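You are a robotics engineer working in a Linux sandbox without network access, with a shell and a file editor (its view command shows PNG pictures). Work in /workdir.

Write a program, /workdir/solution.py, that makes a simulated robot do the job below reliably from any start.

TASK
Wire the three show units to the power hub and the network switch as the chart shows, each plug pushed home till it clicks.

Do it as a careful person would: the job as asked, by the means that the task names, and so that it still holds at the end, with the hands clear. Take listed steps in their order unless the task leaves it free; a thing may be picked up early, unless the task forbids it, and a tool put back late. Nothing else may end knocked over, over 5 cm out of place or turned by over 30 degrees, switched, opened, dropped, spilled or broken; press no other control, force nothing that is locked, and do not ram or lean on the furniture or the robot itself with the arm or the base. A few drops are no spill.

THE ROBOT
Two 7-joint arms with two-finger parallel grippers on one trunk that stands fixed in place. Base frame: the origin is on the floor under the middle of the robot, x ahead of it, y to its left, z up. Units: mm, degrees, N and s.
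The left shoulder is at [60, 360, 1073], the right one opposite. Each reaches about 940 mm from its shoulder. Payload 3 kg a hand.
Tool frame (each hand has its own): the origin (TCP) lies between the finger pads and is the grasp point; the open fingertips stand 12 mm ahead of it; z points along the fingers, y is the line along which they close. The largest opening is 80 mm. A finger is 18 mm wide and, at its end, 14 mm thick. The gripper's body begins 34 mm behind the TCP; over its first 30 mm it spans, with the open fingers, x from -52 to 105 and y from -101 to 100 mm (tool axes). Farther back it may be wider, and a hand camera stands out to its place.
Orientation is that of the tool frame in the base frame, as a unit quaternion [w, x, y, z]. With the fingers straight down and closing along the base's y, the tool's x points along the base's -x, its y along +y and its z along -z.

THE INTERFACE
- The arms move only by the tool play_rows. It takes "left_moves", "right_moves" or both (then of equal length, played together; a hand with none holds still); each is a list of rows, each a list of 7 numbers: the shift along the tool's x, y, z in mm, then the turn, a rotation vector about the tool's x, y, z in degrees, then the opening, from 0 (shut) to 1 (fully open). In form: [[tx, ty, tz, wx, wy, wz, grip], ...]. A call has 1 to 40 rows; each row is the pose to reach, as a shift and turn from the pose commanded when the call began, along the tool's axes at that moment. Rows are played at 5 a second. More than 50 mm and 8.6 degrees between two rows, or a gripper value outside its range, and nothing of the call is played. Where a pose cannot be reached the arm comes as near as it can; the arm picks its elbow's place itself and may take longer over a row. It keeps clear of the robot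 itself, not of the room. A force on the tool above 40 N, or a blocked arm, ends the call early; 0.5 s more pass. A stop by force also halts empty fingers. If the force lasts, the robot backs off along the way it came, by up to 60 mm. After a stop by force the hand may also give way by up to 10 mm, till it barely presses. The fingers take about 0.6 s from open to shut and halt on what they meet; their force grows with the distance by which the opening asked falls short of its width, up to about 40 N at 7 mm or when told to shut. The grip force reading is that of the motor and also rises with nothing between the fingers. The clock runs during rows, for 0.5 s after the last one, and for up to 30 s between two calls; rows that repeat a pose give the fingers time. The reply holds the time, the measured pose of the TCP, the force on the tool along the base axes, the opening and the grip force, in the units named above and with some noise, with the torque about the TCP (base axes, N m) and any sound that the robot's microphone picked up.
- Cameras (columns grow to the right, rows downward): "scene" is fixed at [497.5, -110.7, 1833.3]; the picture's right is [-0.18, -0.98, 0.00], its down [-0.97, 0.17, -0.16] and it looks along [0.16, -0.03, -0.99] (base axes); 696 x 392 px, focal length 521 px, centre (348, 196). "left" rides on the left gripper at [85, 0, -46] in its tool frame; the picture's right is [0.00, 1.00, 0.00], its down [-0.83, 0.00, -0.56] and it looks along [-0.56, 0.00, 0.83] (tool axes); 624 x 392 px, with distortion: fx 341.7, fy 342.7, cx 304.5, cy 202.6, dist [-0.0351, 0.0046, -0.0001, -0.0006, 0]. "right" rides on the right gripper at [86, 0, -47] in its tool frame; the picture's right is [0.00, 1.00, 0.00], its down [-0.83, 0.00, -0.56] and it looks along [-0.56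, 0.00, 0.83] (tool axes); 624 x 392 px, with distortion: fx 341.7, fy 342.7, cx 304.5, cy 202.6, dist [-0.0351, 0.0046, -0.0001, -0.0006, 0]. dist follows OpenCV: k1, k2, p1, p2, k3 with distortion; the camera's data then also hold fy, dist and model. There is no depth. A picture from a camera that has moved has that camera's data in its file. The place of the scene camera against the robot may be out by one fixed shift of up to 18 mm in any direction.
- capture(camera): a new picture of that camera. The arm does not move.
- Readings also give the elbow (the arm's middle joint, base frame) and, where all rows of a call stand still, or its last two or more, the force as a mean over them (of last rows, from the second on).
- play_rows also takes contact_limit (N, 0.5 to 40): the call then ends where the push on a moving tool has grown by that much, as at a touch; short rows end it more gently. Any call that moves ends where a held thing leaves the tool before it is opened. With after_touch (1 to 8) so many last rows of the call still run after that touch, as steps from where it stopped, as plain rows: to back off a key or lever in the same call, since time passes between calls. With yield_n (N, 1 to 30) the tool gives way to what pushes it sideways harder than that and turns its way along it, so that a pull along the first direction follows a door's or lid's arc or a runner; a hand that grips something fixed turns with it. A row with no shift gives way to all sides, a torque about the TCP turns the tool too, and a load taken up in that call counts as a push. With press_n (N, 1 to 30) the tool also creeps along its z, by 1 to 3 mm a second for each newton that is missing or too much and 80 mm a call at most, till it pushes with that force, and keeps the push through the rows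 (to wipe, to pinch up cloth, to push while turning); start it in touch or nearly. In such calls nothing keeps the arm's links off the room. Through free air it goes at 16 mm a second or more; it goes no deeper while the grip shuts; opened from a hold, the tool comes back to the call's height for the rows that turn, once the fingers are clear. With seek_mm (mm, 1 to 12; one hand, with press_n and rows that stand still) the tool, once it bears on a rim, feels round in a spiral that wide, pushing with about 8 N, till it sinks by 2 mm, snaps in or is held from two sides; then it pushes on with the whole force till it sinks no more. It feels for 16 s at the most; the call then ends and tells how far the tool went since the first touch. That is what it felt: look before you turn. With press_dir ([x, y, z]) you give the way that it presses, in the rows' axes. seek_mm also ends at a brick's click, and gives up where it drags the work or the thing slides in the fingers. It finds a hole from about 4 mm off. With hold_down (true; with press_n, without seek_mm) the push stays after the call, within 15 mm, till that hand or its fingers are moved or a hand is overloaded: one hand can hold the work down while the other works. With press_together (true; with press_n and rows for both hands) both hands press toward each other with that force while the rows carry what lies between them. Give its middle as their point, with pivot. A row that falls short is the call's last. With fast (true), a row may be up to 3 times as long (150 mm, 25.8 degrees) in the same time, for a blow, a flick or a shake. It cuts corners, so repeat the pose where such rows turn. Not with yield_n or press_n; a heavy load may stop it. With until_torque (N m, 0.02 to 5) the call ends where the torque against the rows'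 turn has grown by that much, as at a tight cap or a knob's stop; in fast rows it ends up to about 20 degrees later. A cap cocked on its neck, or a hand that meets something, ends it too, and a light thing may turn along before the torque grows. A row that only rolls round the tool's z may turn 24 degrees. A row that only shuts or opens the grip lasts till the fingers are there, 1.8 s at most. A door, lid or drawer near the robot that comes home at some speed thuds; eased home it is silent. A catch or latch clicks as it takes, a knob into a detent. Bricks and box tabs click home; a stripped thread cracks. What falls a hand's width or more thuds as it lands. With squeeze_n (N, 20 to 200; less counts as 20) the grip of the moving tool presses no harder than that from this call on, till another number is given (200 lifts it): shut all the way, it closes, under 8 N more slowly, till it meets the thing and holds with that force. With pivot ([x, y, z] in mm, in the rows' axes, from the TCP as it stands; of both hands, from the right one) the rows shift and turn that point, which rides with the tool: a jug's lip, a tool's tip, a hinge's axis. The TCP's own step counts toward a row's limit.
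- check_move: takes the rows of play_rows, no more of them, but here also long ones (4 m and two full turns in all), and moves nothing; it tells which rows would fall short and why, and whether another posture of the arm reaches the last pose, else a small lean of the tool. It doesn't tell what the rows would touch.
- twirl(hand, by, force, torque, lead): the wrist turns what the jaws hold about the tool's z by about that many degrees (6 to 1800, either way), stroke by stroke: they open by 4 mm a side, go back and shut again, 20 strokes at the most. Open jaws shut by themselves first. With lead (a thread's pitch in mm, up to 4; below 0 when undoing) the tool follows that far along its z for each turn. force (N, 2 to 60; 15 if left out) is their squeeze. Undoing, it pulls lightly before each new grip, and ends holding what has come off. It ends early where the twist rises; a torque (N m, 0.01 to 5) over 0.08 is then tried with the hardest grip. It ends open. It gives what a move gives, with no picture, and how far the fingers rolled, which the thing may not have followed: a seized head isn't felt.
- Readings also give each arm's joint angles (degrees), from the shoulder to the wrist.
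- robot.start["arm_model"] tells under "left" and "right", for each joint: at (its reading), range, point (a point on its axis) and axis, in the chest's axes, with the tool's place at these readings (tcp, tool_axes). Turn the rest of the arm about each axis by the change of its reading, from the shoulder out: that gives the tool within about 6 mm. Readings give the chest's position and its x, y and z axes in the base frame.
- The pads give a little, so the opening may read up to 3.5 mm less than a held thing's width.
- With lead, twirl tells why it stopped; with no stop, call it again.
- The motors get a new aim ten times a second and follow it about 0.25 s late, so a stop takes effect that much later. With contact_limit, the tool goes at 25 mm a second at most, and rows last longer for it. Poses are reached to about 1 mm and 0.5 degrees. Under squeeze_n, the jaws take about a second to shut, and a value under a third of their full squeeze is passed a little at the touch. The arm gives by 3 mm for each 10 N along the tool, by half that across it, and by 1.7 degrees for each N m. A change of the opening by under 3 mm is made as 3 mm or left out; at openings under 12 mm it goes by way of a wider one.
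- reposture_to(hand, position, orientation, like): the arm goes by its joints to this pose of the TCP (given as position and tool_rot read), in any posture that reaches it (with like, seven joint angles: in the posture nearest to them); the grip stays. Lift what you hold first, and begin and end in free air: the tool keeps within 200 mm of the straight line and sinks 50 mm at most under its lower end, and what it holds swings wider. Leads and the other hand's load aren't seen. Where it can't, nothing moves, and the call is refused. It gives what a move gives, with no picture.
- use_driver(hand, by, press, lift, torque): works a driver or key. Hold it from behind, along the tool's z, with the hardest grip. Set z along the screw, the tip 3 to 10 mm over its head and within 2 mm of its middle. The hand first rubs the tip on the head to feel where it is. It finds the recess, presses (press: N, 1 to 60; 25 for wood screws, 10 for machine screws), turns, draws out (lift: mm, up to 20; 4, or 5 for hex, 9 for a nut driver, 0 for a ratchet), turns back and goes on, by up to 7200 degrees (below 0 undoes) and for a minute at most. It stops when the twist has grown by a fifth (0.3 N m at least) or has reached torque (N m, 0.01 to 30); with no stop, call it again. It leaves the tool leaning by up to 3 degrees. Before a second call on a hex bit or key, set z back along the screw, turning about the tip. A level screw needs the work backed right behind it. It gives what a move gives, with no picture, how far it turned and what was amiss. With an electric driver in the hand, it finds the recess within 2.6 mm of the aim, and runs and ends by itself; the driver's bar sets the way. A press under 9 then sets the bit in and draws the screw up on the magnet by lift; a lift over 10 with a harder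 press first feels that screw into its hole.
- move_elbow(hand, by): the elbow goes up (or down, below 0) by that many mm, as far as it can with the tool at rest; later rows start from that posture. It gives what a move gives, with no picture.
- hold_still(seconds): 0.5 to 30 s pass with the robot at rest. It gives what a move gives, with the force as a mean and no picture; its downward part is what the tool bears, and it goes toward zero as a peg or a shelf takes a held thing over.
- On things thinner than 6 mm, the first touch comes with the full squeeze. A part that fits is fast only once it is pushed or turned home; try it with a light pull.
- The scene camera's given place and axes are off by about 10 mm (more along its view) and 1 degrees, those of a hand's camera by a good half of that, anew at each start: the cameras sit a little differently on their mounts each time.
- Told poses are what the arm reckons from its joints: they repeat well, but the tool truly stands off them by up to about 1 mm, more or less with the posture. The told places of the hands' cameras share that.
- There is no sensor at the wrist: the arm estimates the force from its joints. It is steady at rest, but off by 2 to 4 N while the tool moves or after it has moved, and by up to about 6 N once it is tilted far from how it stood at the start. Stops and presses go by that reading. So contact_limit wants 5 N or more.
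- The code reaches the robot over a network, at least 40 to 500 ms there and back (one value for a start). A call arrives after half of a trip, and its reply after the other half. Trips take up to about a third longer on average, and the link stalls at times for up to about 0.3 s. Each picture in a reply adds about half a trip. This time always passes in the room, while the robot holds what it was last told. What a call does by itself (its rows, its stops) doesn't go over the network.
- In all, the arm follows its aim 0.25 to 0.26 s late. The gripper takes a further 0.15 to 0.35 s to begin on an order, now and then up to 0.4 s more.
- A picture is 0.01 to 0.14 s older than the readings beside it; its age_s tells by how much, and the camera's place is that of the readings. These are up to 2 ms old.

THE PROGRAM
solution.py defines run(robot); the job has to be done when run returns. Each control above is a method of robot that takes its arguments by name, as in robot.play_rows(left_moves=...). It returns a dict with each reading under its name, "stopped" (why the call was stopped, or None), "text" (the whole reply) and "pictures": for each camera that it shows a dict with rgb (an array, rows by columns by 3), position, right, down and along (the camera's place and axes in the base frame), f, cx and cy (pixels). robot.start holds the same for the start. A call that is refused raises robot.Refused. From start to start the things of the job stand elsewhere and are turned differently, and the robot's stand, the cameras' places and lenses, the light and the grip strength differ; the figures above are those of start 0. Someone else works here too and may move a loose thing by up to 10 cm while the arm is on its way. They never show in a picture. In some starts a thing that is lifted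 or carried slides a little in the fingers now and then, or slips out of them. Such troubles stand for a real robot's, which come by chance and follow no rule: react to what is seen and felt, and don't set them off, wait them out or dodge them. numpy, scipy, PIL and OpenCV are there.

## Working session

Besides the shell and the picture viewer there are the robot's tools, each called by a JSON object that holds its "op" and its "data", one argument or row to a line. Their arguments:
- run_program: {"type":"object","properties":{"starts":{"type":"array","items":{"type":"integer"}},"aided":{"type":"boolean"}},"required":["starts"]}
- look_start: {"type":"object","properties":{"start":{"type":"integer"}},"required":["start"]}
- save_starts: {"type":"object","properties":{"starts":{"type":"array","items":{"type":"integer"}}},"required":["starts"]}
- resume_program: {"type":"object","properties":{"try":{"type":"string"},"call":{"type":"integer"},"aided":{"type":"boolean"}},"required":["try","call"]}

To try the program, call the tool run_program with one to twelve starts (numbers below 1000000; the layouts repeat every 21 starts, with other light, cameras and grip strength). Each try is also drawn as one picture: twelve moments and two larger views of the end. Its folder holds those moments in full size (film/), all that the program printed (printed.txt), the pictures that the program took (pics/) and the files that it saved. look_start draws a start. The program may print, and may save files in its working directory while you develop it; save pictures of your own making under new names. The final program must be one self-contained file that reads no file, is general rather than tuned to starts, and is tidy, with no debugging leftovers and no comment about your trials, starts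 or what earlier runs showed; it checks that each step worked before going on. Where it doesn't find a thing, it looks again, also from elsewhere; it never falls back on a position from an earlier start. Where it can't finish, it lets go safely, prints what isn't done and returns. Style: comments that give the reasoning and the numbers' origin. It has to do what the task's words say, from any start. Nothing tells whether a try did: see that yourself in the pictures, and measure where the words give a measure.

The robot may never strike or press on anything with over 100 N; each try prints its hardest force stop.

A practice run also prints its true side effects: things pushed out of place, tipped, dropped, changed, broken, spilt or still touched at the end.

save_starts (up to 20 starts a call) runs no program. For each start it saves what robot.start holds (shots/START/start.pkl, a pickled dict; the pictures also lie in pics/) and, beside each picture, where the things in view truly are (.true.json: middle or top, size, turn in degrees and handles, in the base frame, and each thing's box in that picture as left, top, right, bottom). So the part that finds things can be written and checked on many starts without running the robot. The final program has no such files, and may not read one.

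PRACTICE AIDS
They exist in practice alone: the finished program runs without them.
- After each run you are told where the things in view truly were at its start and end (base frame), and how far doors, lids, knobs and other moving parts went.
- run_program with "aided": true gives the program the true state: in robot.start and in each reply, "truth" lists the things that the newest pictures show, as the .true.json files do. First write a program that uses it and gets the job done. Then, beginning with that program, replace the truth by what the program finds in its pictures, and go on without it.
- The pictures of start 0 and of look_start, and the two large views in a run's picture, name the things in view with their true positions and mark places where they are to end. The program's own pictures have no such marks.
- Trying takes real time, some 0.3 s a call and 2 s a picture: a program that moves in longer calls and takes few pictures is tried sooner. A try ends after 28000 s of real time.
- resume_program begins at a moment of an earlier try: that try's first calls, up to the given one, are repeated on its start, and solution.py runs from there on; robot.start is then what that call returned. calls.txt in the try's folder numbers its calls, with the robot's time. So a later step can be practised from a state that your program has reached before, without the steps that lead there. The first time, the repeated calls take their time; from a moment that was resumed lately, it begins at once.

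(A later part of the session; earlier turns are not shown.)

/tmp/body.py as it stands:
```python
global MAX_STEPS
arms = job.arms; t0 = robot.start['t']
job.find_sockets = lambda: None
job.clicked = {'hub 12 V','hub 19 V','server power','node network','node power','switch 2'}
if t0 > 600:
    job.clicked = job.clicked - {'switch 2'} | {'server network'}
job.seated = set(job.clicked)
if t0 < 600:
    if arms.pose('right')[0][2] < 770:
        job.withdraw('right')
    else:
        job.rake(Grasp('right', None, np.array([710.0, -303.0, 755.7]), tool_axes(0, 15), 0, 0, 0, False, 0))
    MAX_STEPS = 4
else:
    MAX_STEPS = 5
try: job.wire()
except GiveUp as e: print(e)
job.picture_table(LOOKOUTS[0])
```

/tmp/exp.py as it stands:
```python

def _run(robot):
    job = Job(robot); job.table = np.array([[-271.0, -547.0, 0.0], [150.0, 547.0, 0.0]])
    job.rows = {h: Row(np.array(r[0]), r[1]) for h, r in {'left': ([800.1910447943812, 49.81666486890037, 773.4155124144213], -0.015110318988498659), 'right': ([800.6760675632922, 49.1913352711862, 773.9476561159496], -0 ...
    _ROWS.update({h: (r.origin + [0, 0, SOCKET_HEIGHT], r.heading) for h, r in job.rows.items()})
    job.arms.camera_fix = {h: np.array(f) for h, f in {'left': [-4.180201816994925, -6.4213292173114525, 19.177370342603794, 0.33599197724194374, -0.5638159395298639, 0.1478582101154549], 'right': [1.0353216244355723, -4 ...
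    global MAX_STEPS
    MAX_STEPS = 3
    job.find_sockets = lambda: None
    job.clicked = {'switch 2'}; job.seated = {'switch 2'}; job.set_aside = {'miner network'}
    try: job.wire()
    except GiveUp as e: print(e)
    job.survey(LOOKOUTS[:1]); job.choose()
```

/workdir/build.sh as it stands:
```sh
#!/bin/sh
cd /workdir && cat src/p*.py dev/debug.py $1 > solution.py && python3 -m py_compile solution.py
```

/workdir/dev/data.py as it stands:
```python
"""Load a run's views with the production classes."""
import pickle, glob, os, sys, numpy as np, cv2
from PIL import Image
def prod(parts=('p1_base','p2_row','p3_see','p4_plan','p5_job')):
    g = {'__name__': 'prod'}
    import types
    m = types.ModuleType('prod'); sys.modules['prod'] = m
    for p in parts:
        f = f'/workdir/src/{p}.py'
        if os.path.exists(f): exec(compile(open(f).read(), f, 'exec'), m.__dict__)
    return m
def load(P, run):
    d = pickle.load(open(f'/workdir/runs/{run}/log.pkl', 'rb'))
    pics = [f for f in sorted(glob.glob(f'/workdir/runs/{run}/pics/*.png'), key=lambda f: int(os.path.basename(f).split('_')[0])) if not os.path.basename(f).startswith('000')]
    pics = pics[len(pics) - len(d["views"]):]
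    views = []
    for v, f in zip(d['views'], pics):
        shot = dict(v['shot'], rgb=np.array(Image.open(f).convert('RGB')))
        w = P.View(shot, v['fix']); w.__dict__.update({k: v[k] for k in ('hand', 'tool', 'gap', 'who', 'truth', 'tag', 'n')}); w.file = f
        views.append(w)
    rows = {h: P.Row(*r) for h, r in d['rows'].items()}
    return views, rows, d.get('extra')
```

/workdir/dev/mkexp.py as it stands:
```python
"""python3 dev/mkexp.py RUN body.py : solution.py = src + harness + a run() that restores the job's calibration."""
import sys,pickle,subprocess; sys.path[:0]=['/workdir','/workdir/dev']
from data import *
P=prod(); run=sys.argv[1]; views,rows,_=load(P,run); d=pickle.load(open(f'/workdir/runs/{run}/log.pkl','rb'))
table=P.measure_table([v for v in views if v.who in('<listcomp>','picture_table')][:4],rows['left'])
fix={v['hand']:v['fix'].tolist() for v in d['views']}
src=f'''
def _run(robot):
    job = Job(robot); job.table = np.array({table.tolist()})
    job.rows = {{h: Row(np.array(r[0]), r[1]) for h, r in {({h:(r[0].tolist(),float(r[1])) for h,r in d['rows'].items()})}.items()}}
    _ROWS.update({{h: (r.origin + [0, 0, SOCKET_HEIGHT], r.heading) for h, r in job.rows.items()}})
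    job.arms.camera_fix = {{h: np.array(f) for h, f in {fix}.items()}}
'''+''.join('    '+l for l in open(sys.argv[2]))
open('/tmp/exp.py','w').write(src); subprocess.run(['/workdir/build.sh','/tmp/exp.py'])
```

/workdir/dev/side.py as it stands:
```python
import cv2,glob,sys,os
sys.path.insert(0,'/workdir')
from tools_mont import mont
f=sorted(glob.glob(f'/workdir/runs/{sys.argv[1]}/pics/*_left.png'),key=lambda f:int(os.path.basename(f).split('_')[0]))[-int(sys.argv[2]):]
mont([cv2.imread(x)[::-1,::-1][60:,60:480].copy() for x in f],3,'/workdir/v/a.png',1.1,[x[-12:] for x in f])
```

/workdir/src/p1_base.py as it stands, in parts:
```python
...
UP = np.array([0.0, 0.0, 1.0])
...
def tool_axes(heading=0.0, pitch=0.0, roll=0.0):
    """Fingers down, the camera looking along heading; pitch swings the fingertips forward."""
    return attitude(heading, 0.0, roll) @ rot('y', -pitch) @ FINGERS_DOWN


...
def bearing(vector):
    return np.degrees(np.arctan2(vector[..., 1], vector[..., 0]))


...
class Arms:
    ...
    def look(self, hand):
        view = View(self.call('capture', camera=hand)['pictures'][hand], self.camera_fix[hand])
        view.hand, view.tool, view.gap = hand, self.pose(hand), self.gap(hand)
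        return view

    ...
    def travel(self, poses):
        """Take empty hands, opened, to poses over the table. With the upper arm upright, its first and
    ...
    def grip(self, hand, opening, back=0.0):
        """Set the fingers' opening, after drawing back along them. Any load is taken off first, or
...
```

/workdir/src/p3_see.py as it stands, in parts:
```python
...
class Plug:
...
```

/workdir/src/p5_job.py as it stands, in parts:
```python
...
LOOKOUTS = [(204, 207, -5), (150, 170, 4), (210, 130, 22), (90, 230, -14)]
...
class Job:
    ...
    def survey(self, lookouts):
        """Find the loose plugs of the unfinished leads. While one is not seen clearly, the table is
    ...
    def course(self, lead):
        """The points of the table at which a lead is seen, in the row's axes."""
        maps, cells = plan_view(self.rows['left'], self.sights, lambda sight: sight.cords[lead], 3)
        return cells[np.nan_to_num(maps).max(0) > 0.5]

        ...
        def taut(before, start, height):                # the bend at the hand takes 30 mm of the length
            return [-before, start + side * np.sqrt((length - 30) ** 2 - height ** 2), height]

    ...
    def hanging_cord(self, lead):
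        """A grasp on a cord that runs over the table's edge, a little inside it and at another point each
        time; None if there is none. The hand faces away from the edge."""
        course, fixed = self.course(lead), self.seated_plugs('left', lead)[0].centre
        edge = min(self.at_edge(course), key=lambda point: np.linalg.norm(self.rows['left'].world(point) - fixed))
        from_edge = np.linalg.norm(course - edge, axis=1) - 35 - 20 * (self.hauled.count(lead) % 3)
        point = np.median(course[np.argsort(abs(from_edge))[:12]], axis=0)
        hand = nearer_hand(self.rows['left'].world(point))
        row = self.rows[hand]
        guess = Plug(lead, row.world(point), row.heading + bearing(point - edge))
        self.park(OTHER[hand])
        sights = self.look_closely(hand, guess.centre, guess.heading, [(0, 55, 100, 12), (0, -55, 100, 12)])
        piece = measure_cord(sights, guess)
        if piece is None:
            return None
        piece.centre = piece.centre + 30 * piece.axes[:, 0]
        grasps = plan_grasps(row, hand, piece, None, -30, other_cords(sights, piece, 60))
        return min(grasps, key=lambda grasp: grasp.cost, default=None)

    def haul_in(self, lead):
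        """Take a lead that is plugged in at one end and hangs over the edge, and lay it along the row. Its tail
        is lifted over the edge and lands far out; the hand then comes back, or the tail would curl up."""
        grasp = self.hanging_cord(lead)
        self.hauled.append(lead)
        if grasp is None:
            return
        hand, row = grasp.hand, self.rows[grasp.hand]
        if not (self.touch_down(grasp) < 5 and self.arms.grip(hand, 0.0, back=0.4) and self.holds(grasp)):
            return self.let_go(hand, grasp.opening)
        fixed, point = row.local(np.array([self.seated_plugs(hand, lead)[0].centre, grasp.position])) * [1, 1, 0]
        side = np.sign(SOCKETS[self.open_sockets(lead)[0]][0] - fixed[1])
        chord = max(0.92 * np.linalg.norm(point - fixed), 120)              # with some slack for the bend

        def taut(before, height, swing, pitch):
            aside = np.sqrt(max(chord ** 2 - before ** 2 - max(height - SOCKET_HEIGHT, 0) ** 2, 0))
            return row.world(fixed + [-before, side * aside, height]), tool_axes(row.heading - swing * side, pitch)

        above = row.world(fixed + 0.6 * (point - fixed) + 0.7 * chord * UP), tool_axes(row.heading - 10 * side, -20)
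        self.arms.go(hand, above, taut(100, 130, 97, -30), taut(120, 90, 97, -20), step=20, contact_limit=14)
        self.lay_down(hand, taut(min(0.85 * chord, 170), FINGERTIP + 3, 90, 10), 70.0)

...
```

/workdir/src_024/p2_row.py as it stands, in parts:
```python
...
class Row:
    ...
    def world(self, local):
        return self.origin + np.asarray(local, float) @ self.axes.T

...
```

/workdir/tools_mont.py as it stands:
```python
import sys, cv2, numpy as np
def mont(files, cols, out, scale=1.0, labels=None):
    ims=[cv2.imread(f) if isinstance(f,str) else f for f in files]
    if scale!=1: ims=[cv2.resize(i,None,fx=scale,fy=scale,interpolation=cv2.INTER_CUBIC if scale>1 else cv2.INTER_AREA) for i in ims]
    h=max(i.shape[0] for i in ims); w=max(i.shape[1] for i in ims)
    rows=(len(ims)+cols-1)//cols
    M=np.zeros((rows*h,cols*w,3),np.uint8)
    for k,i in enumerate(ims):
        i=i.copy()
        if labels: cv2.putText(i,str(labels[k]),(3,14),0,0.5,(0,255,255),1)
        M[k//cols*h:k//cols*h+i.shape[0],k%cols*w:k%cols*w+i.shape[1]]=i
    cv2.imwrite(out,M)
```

View /workdir/v/a.png

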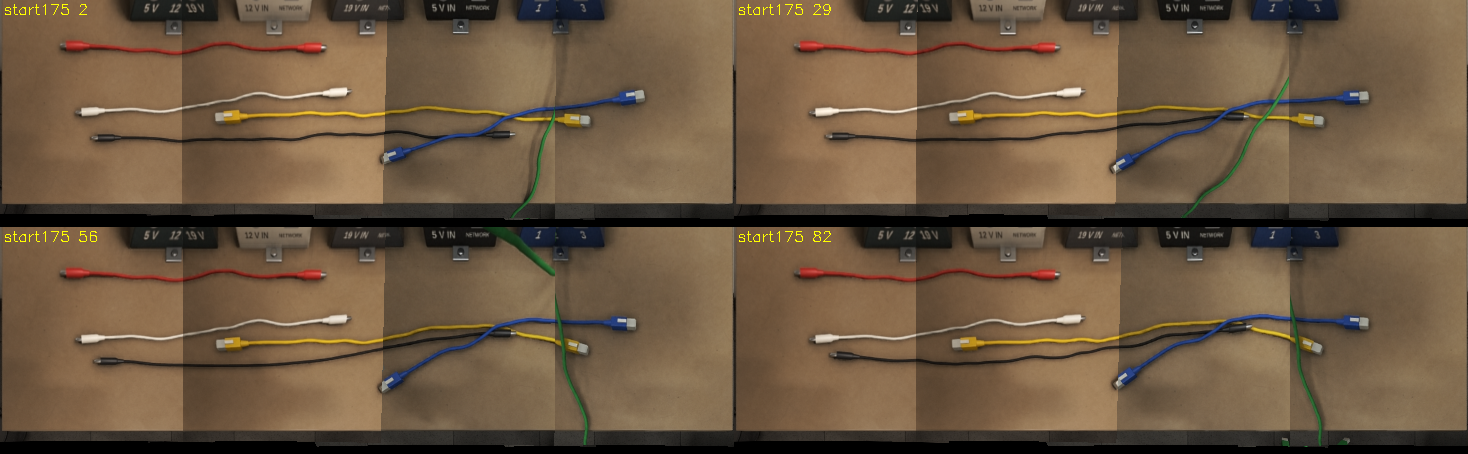

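```bash
cd /workdir; cat > /tmp/body175b.py <<'E'
arms = job.arms
job.clicked = {'switch 2'}; job.seated = {'switch 2'}
job.survey(LOOKOUTS[:1])
job.park = lambda h: arms.travel({'left': (np.array([600., 400., 960.]), tool_axes(-90, 55))})
go = arms.go; grip = arms.grip
def spy(hand, *p, **k):
    if len(p) == 3 and k.get('contact_limit') == 14:
        for q in p[:2]: go(hand, q, **k); arms.look('left')
        p = p[2:]
    r = go(hand, *p, **k)
    arms.look('left')
    return r
def spygrip(*a, **k):
    r = grip(*a, **k); arms.look('left'); return r
arms.go = spy; arms.grip = spygrip
job.haul_in('green')
E
python3 dev/mkexp.py 019_start175 /tmp/body175b.py
```

```text
(no output)
```

{"op": "resume_program", "data": {
  "try": "019_start175",
  "call": 279
}}

```text
start 175: the program ran to its end; ended at 566 s after 37 calls; force stops 0; side effects: none; picture: runs/034_start175/film.png
truly, at the start (base frame, mm): red power lead middle [758.0, 311.0, 743.0]; red power plug middle [760.0, 489.0, 745.0], turned 0.0 degrees; red power plug middle [757.0, 133.0, 745.0], turned 180.0 degrees; blue network lead middle [681.0, -180.0, 743.0]; blue network plug middle [682.0, -359.0, 746.0], turned -180.0 degrees; blue network plug middle [681.0, 0.0, 746.0], turned 0.0 degrees; white power lead middle [676.0, 281.0, 743.0]; white power plug middle [690.0, 96.0, 745.0], turned -176.0 degrees; white power plug middle [662.0, 466.0, 745.0], turned 4.0 degrees; yellow network lead middle [658.0, -3.0, 743.0]; yellow network plug middle [653.0, 254.0, 746.0], turned 5.0 degrees; yellow network plug middle [647.0, -260.0, 746.0], turned 177.0 degrees; black power lead middle [625.0, 153.0, 742.0]; black power plug middle [623.0, 449.0, 745.0], turned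 1.0 degrees; black power plug middle [628.0, -143.0, 745.0], turned -179.0 degrees; green network lead middle [790.0, -253.0, 745.0]
truly, at the end (base frame, mm): red power lead middle [758.0, 311.0, 743.0]; red power plug middle [760.0, 489.0, 745.0], turned 0.0 degrees; red power plug middle [757.0, 133.0, 745.0], turned 180.0 degrees; blue network lead middle [657.0, -151.0, 745.0]; blue network plug middle [682.0, -325.0, 746.0], turned 179.0 degrees; blue network plug middle [583.0, 10.0, 746.0], turned 34.0 degrees; white power lead middle [676.0, 281.0, 743.0]; white power plug middle [690.0, 96.0, 745.0], turned -176.0 degrees; white power plug middle [662.0, 466.0, 745.0], turned 4.0 degrees; yellow network lead middle [660.0, -5.0, 743.0]; yellow network plug middle [648.0, -262.0, 746.0], turned 175.0 degrees; black power lead middle [638.0, 147.0, 743.0]; black power plug middle [650.0, 441.0, 745.0], turned 169.0 degrees; black power plug middle [655.0, -148.0, 746.0], turned 3.0 degrees; green network lead middle [613.0, -151.0, 754.0]; green network plug middle [498.0, -50.0, 663.0], turned 49.0 degrees
```

```bash
cd /workdir; python3 dev/side.py 034_start175 9
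```

```text
(no output)
```

View /workdir/v/a.png

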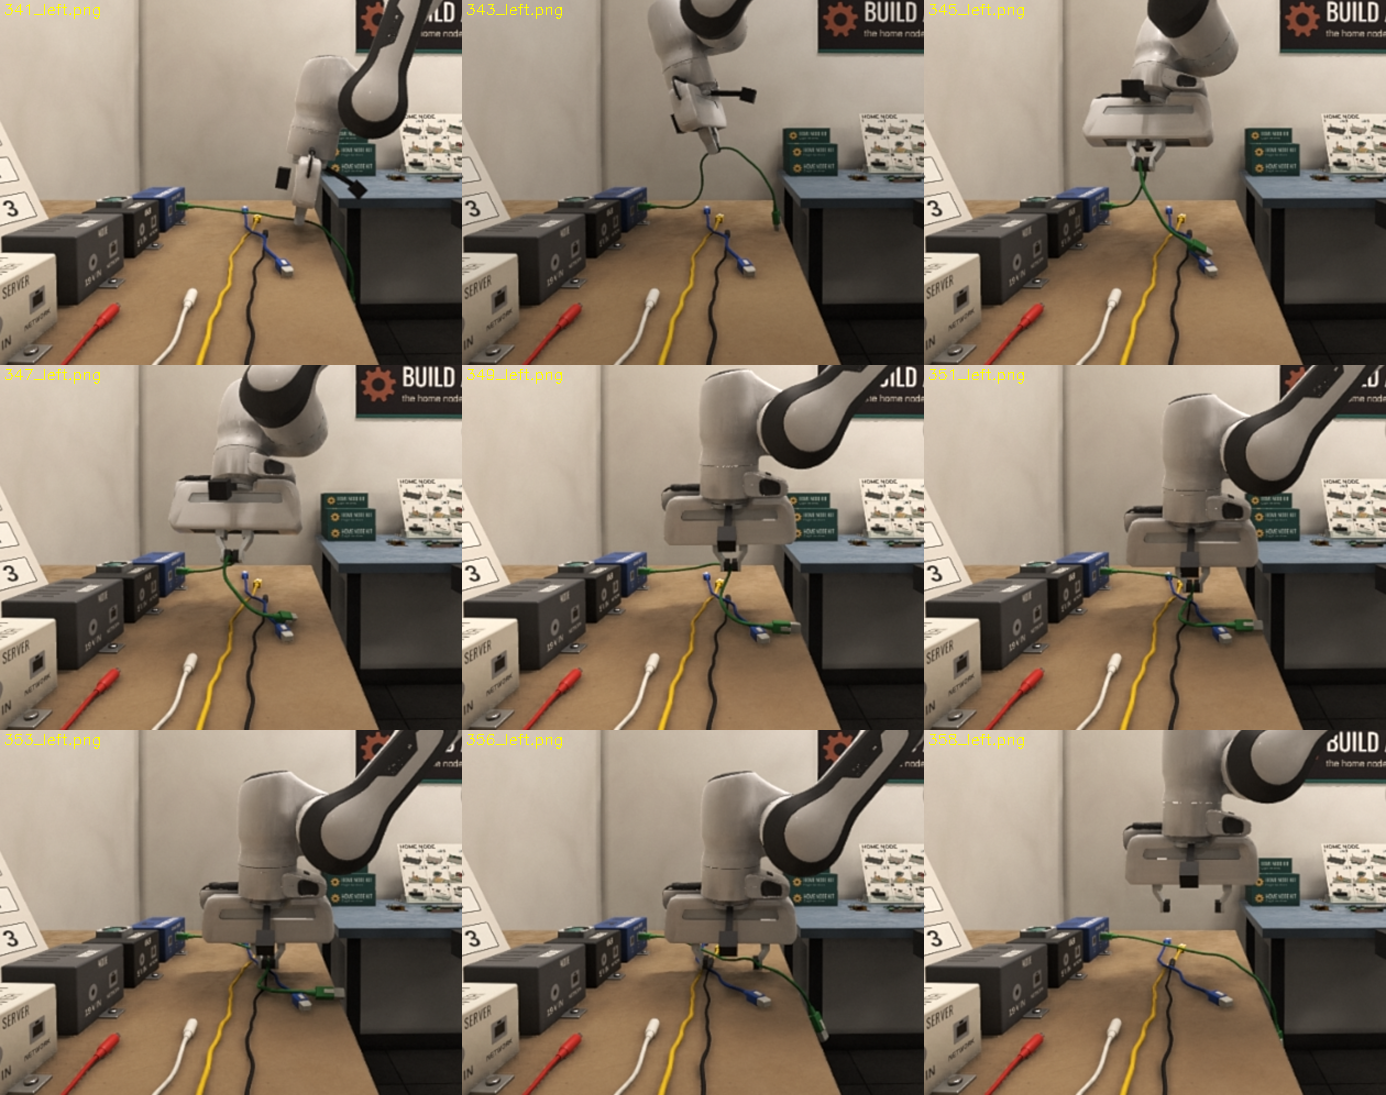

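```bash
cd /workdir; python3 - <<'E'
def sub(f,a,b):
    s=open(f).read(); assert s.count(a)==1,(f,a,s.count(a)); open(f,'w').write(s.replace(a,b))
sub('src/p5_job.py','- 35 - 20 * (self.hauled.count(lead) % 3)','- 16 - 14 * (self.hauled.count(lead) % 3)')
sub('src/p5_job.py','row.world(fixed + 0.6 * (point - fixed) + 0.7 * chord * UP), tool_axes(row.heading - 10 * side, -20)','row.world(fixed + 0.55 * (point - fixed) + 0.8 * chord * UP), tool_axes(row.heading - 10 * side, -30)')
sub('src/p5_job.py','taut(100, 130, 97, -30), taut(120, 90, 97, -20)','taut(105, 160, 105, -35), taut(120, 80, 105, -25)')
sub('src/p5_job.py','''        guess = Plug(lead, row.world(point), row.heading + bearing(point - edge))''','''        inner = np.median(course[np.argsort(abs(from_edge - 25))[:12]], axis=0)
        guess = Plug(lead, row.world(point), row.heading + bearing(inner - edge))''')
E
python3 dev/mkexp.py 019_start175 /tmp/body175b.py
```

```text
(no output)
```

{"op": "resume_program", "data": {
  "try": "019_start175",
  "call": 279
}}

```text
start 175: the program ran to its end; ended at 570 s after 37 calls; force stops 0; side effects: none; picture: runs/035_start175/film.png
truly, at the start (base frame, mm): red power lead middle [758.0, 311.0, 743.0]; red power plug middle [760.0, 489.0, 745.0], turned 0.0 degrees; red power plug middle [757.0, 133.0, 745.0], turned 180.0 degrees; blue network lead middle [681.0, -180.0, 743.0]; blue network plug middle [682.0, -359.0, 746.0], turned -180.0 degrees; blue network plug middle [681.0, 0.0, 746.0], turned 0.0 degrees; white power lead middle [676.0, 281.0, 743.0]; white power plug middle [690.0, 96.0, 745.0], turned -176.0 degrees; white power plug middle [662.0, 466.0, 745.0], turned 4.0 degrees; yellow network lead middle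 [658.0, -3.0, 743.0]; yellow network plug middle [653.0, 254.0, 746.0], turned 5.0 degrees; yellow network plug middle [647.0, -260.0, 746.0], turned 177.0 degrees; black power lead middle [625.0, 153.0, 742.0]; black power plug middle [623.0, 449.0, 745.0], turned 1.0 degrees; black power plug middle [628.0, -143.0, 745.0], turned -179.0 degrees; green network lead middle [790.0, -253.0, 745.0]
truly, at the end (base frame, mm): red power lead middle [758.0, 311.0, 743.0]; red power plug middle [760.0, 489.0, 745.0], turned 0.0 degrees; red power plug middle [757.0, 133.0, 745.0], turned 180.0 degrees; blue network lead middle [665.0, -169.0, 745.0]; blue network plug middle [681.0, -347.0, 746.0], turned -178.0 degrees; blue network plug middle [611.0, -1.0, 746.0], turned 31.0 degrees; white power lead middle [676.0, 281.0, 743.0]; white power plug middle [690.0, 96.0, 745.0], turned -176.0 degrees; white power plug middle [662.0, 466.0, 745.0], turned 4.0 degrees; yellow network lead middle [659.0, -5.0, 743.0]; yellow network plug middle [647.0, -262.0, 746.0], turned 177.0 degrees; black power lead middle [634.0, 146.0, 742.0]; black power plug middle [623.0, 441.0, 745.0], turned 1.0 degrees; black power plug middle [642.0, -148.0, 745.0], turned 166.0 degrees; green network lead middle [666.0, -115.0, 755.0]; green network plug middle [691.0, 58.0, 750.0], turned -41.0 degrees
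```

```bash
cd /workdir; grep -v pic runs/035_start175/log.txt | cut -c1-210 | tail -14; sed -i 's/,1.1,/,0.8,/; s/,3,/,4,/' dev/side.py; python3 dev/side.py 035_start175 8
```

```text
11 spy right  t 524.2 [555.5, -250.3, 842.7] F [-0.6, -0.4, 1.3] gap 79.4  Jr49,19,-31,34,-19
14 spy right  t 527.1 [539.5, -194.9, 797.9] F [-0.5, 0.3, 2.4] gap 12.7  Jr60,29,-33,38,9
16 spy right  t 529.1 [543.6, -194.7, 782.1] F [0.6, -0.2, 1.0] gap 12.7  Jr56,31,-29,41,7
18 spy right {'contact_limit': 8} t 532.5 [546.5, -196.6, 759.3] F [-0.1, 0.1, 0.6] gap 12.7  Jr52,35,-25,43,5
20 spygrip right  t 534.4 [546.4, -196.6, 759.4] F [0.1, 0.2, 0.9] gap 3.2  Jr52,35,-25,43,5
22 spy right {'contact_limit': 14} t 543.7 [656.2, -215.2, 921.9] F [-0.4, 1.1, -1.1] gap 3.2  Jr33,43,-31,27,7
24 spy right {'contact_limit': 14} t 550.5 [684.9, -83.1, 900.0] F [-0.3, -2.7, -0.5] gap 3.2  Jr48,34,-32,74,74
26 spy right {'contact_limit': 14} t 555.3 [670.4, -53.1, 820.0] F [0.2, -0.7, 0.9] gap 3.2  Jr53,45,-32,70,80
28 spy right {'contact_limit': 14} t 559.1 [620.6, -89.2, 810.7] F [-0.6, 0.9, -0.2] gap 3.2  Jr71,51,-48,37,97
30 spy right  t 561.1 [620.4, -88.5, 776.0] F [-1.9, 0.9, 0.1] gap 3.2  Jr69,54,-45,38,97
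32 spy right {'contact_limit': 7} t 564.2 [621.0, -89.3, 761.6] F [-1.7, 1.7, 2.8] gap 3.2 ['touch'] Jr68,55,-44,39,96
34 spygrip right  t 566.9 [620.7, -88.9, 761.5] F [-2.5, 1.4, 3.3] gap 69.7  Jr68,55,-44,40,96
36 spy right  t 569.2 [621.3, -84.5, 849.2] F [-0.7, 0.1, -0.3] gap 69.9  Jr72,47,-50,33,98
## [37 t=569] END real 83 cpu 4
```

View /workdir/v/a.png

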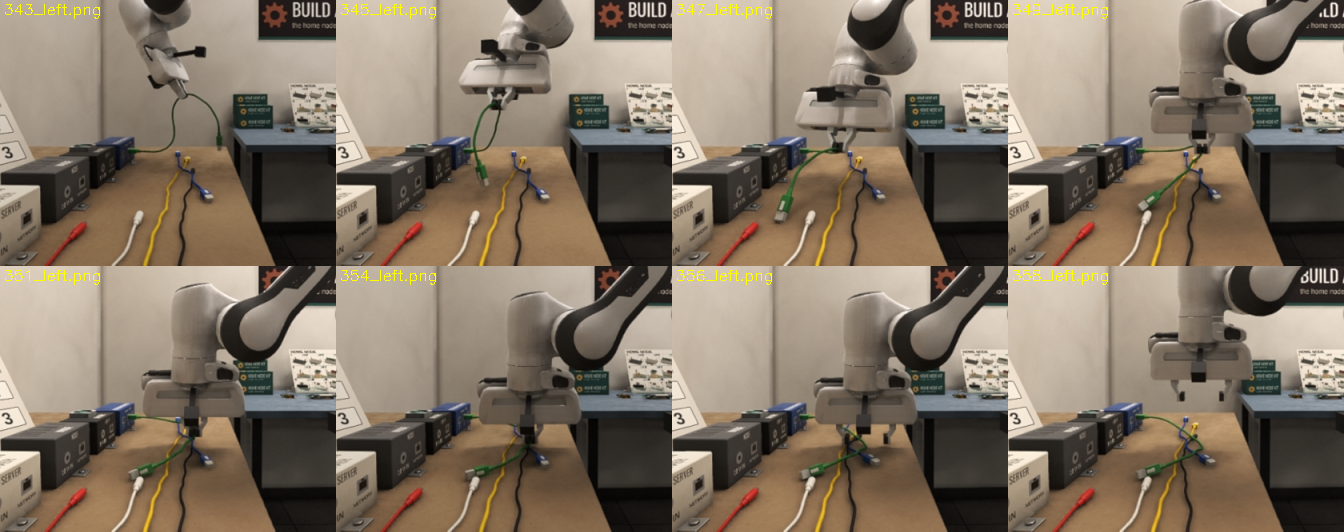

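```bash
cd /workdir; ./build.sh; rm -rf src_036; cp -r src src_036; cat dev/sum.sh
```

```text
#!/bin/sh
cd /workdir; for r in runs/$1_*; do echo ${r#runs/} $(grep -E "Stopped|All twelve" $r/log.txt | cut -c4-150) steps $(grep -c "] step" $r/log.txt) pop $(grep -c "heard:.*pop" $r/log.txt) unseated $(grep -c unseated $r/log.txt) thud $(grep -c thud $r/log.txt) lost $(grep -c "left the tool" $r/log.txt); done
```

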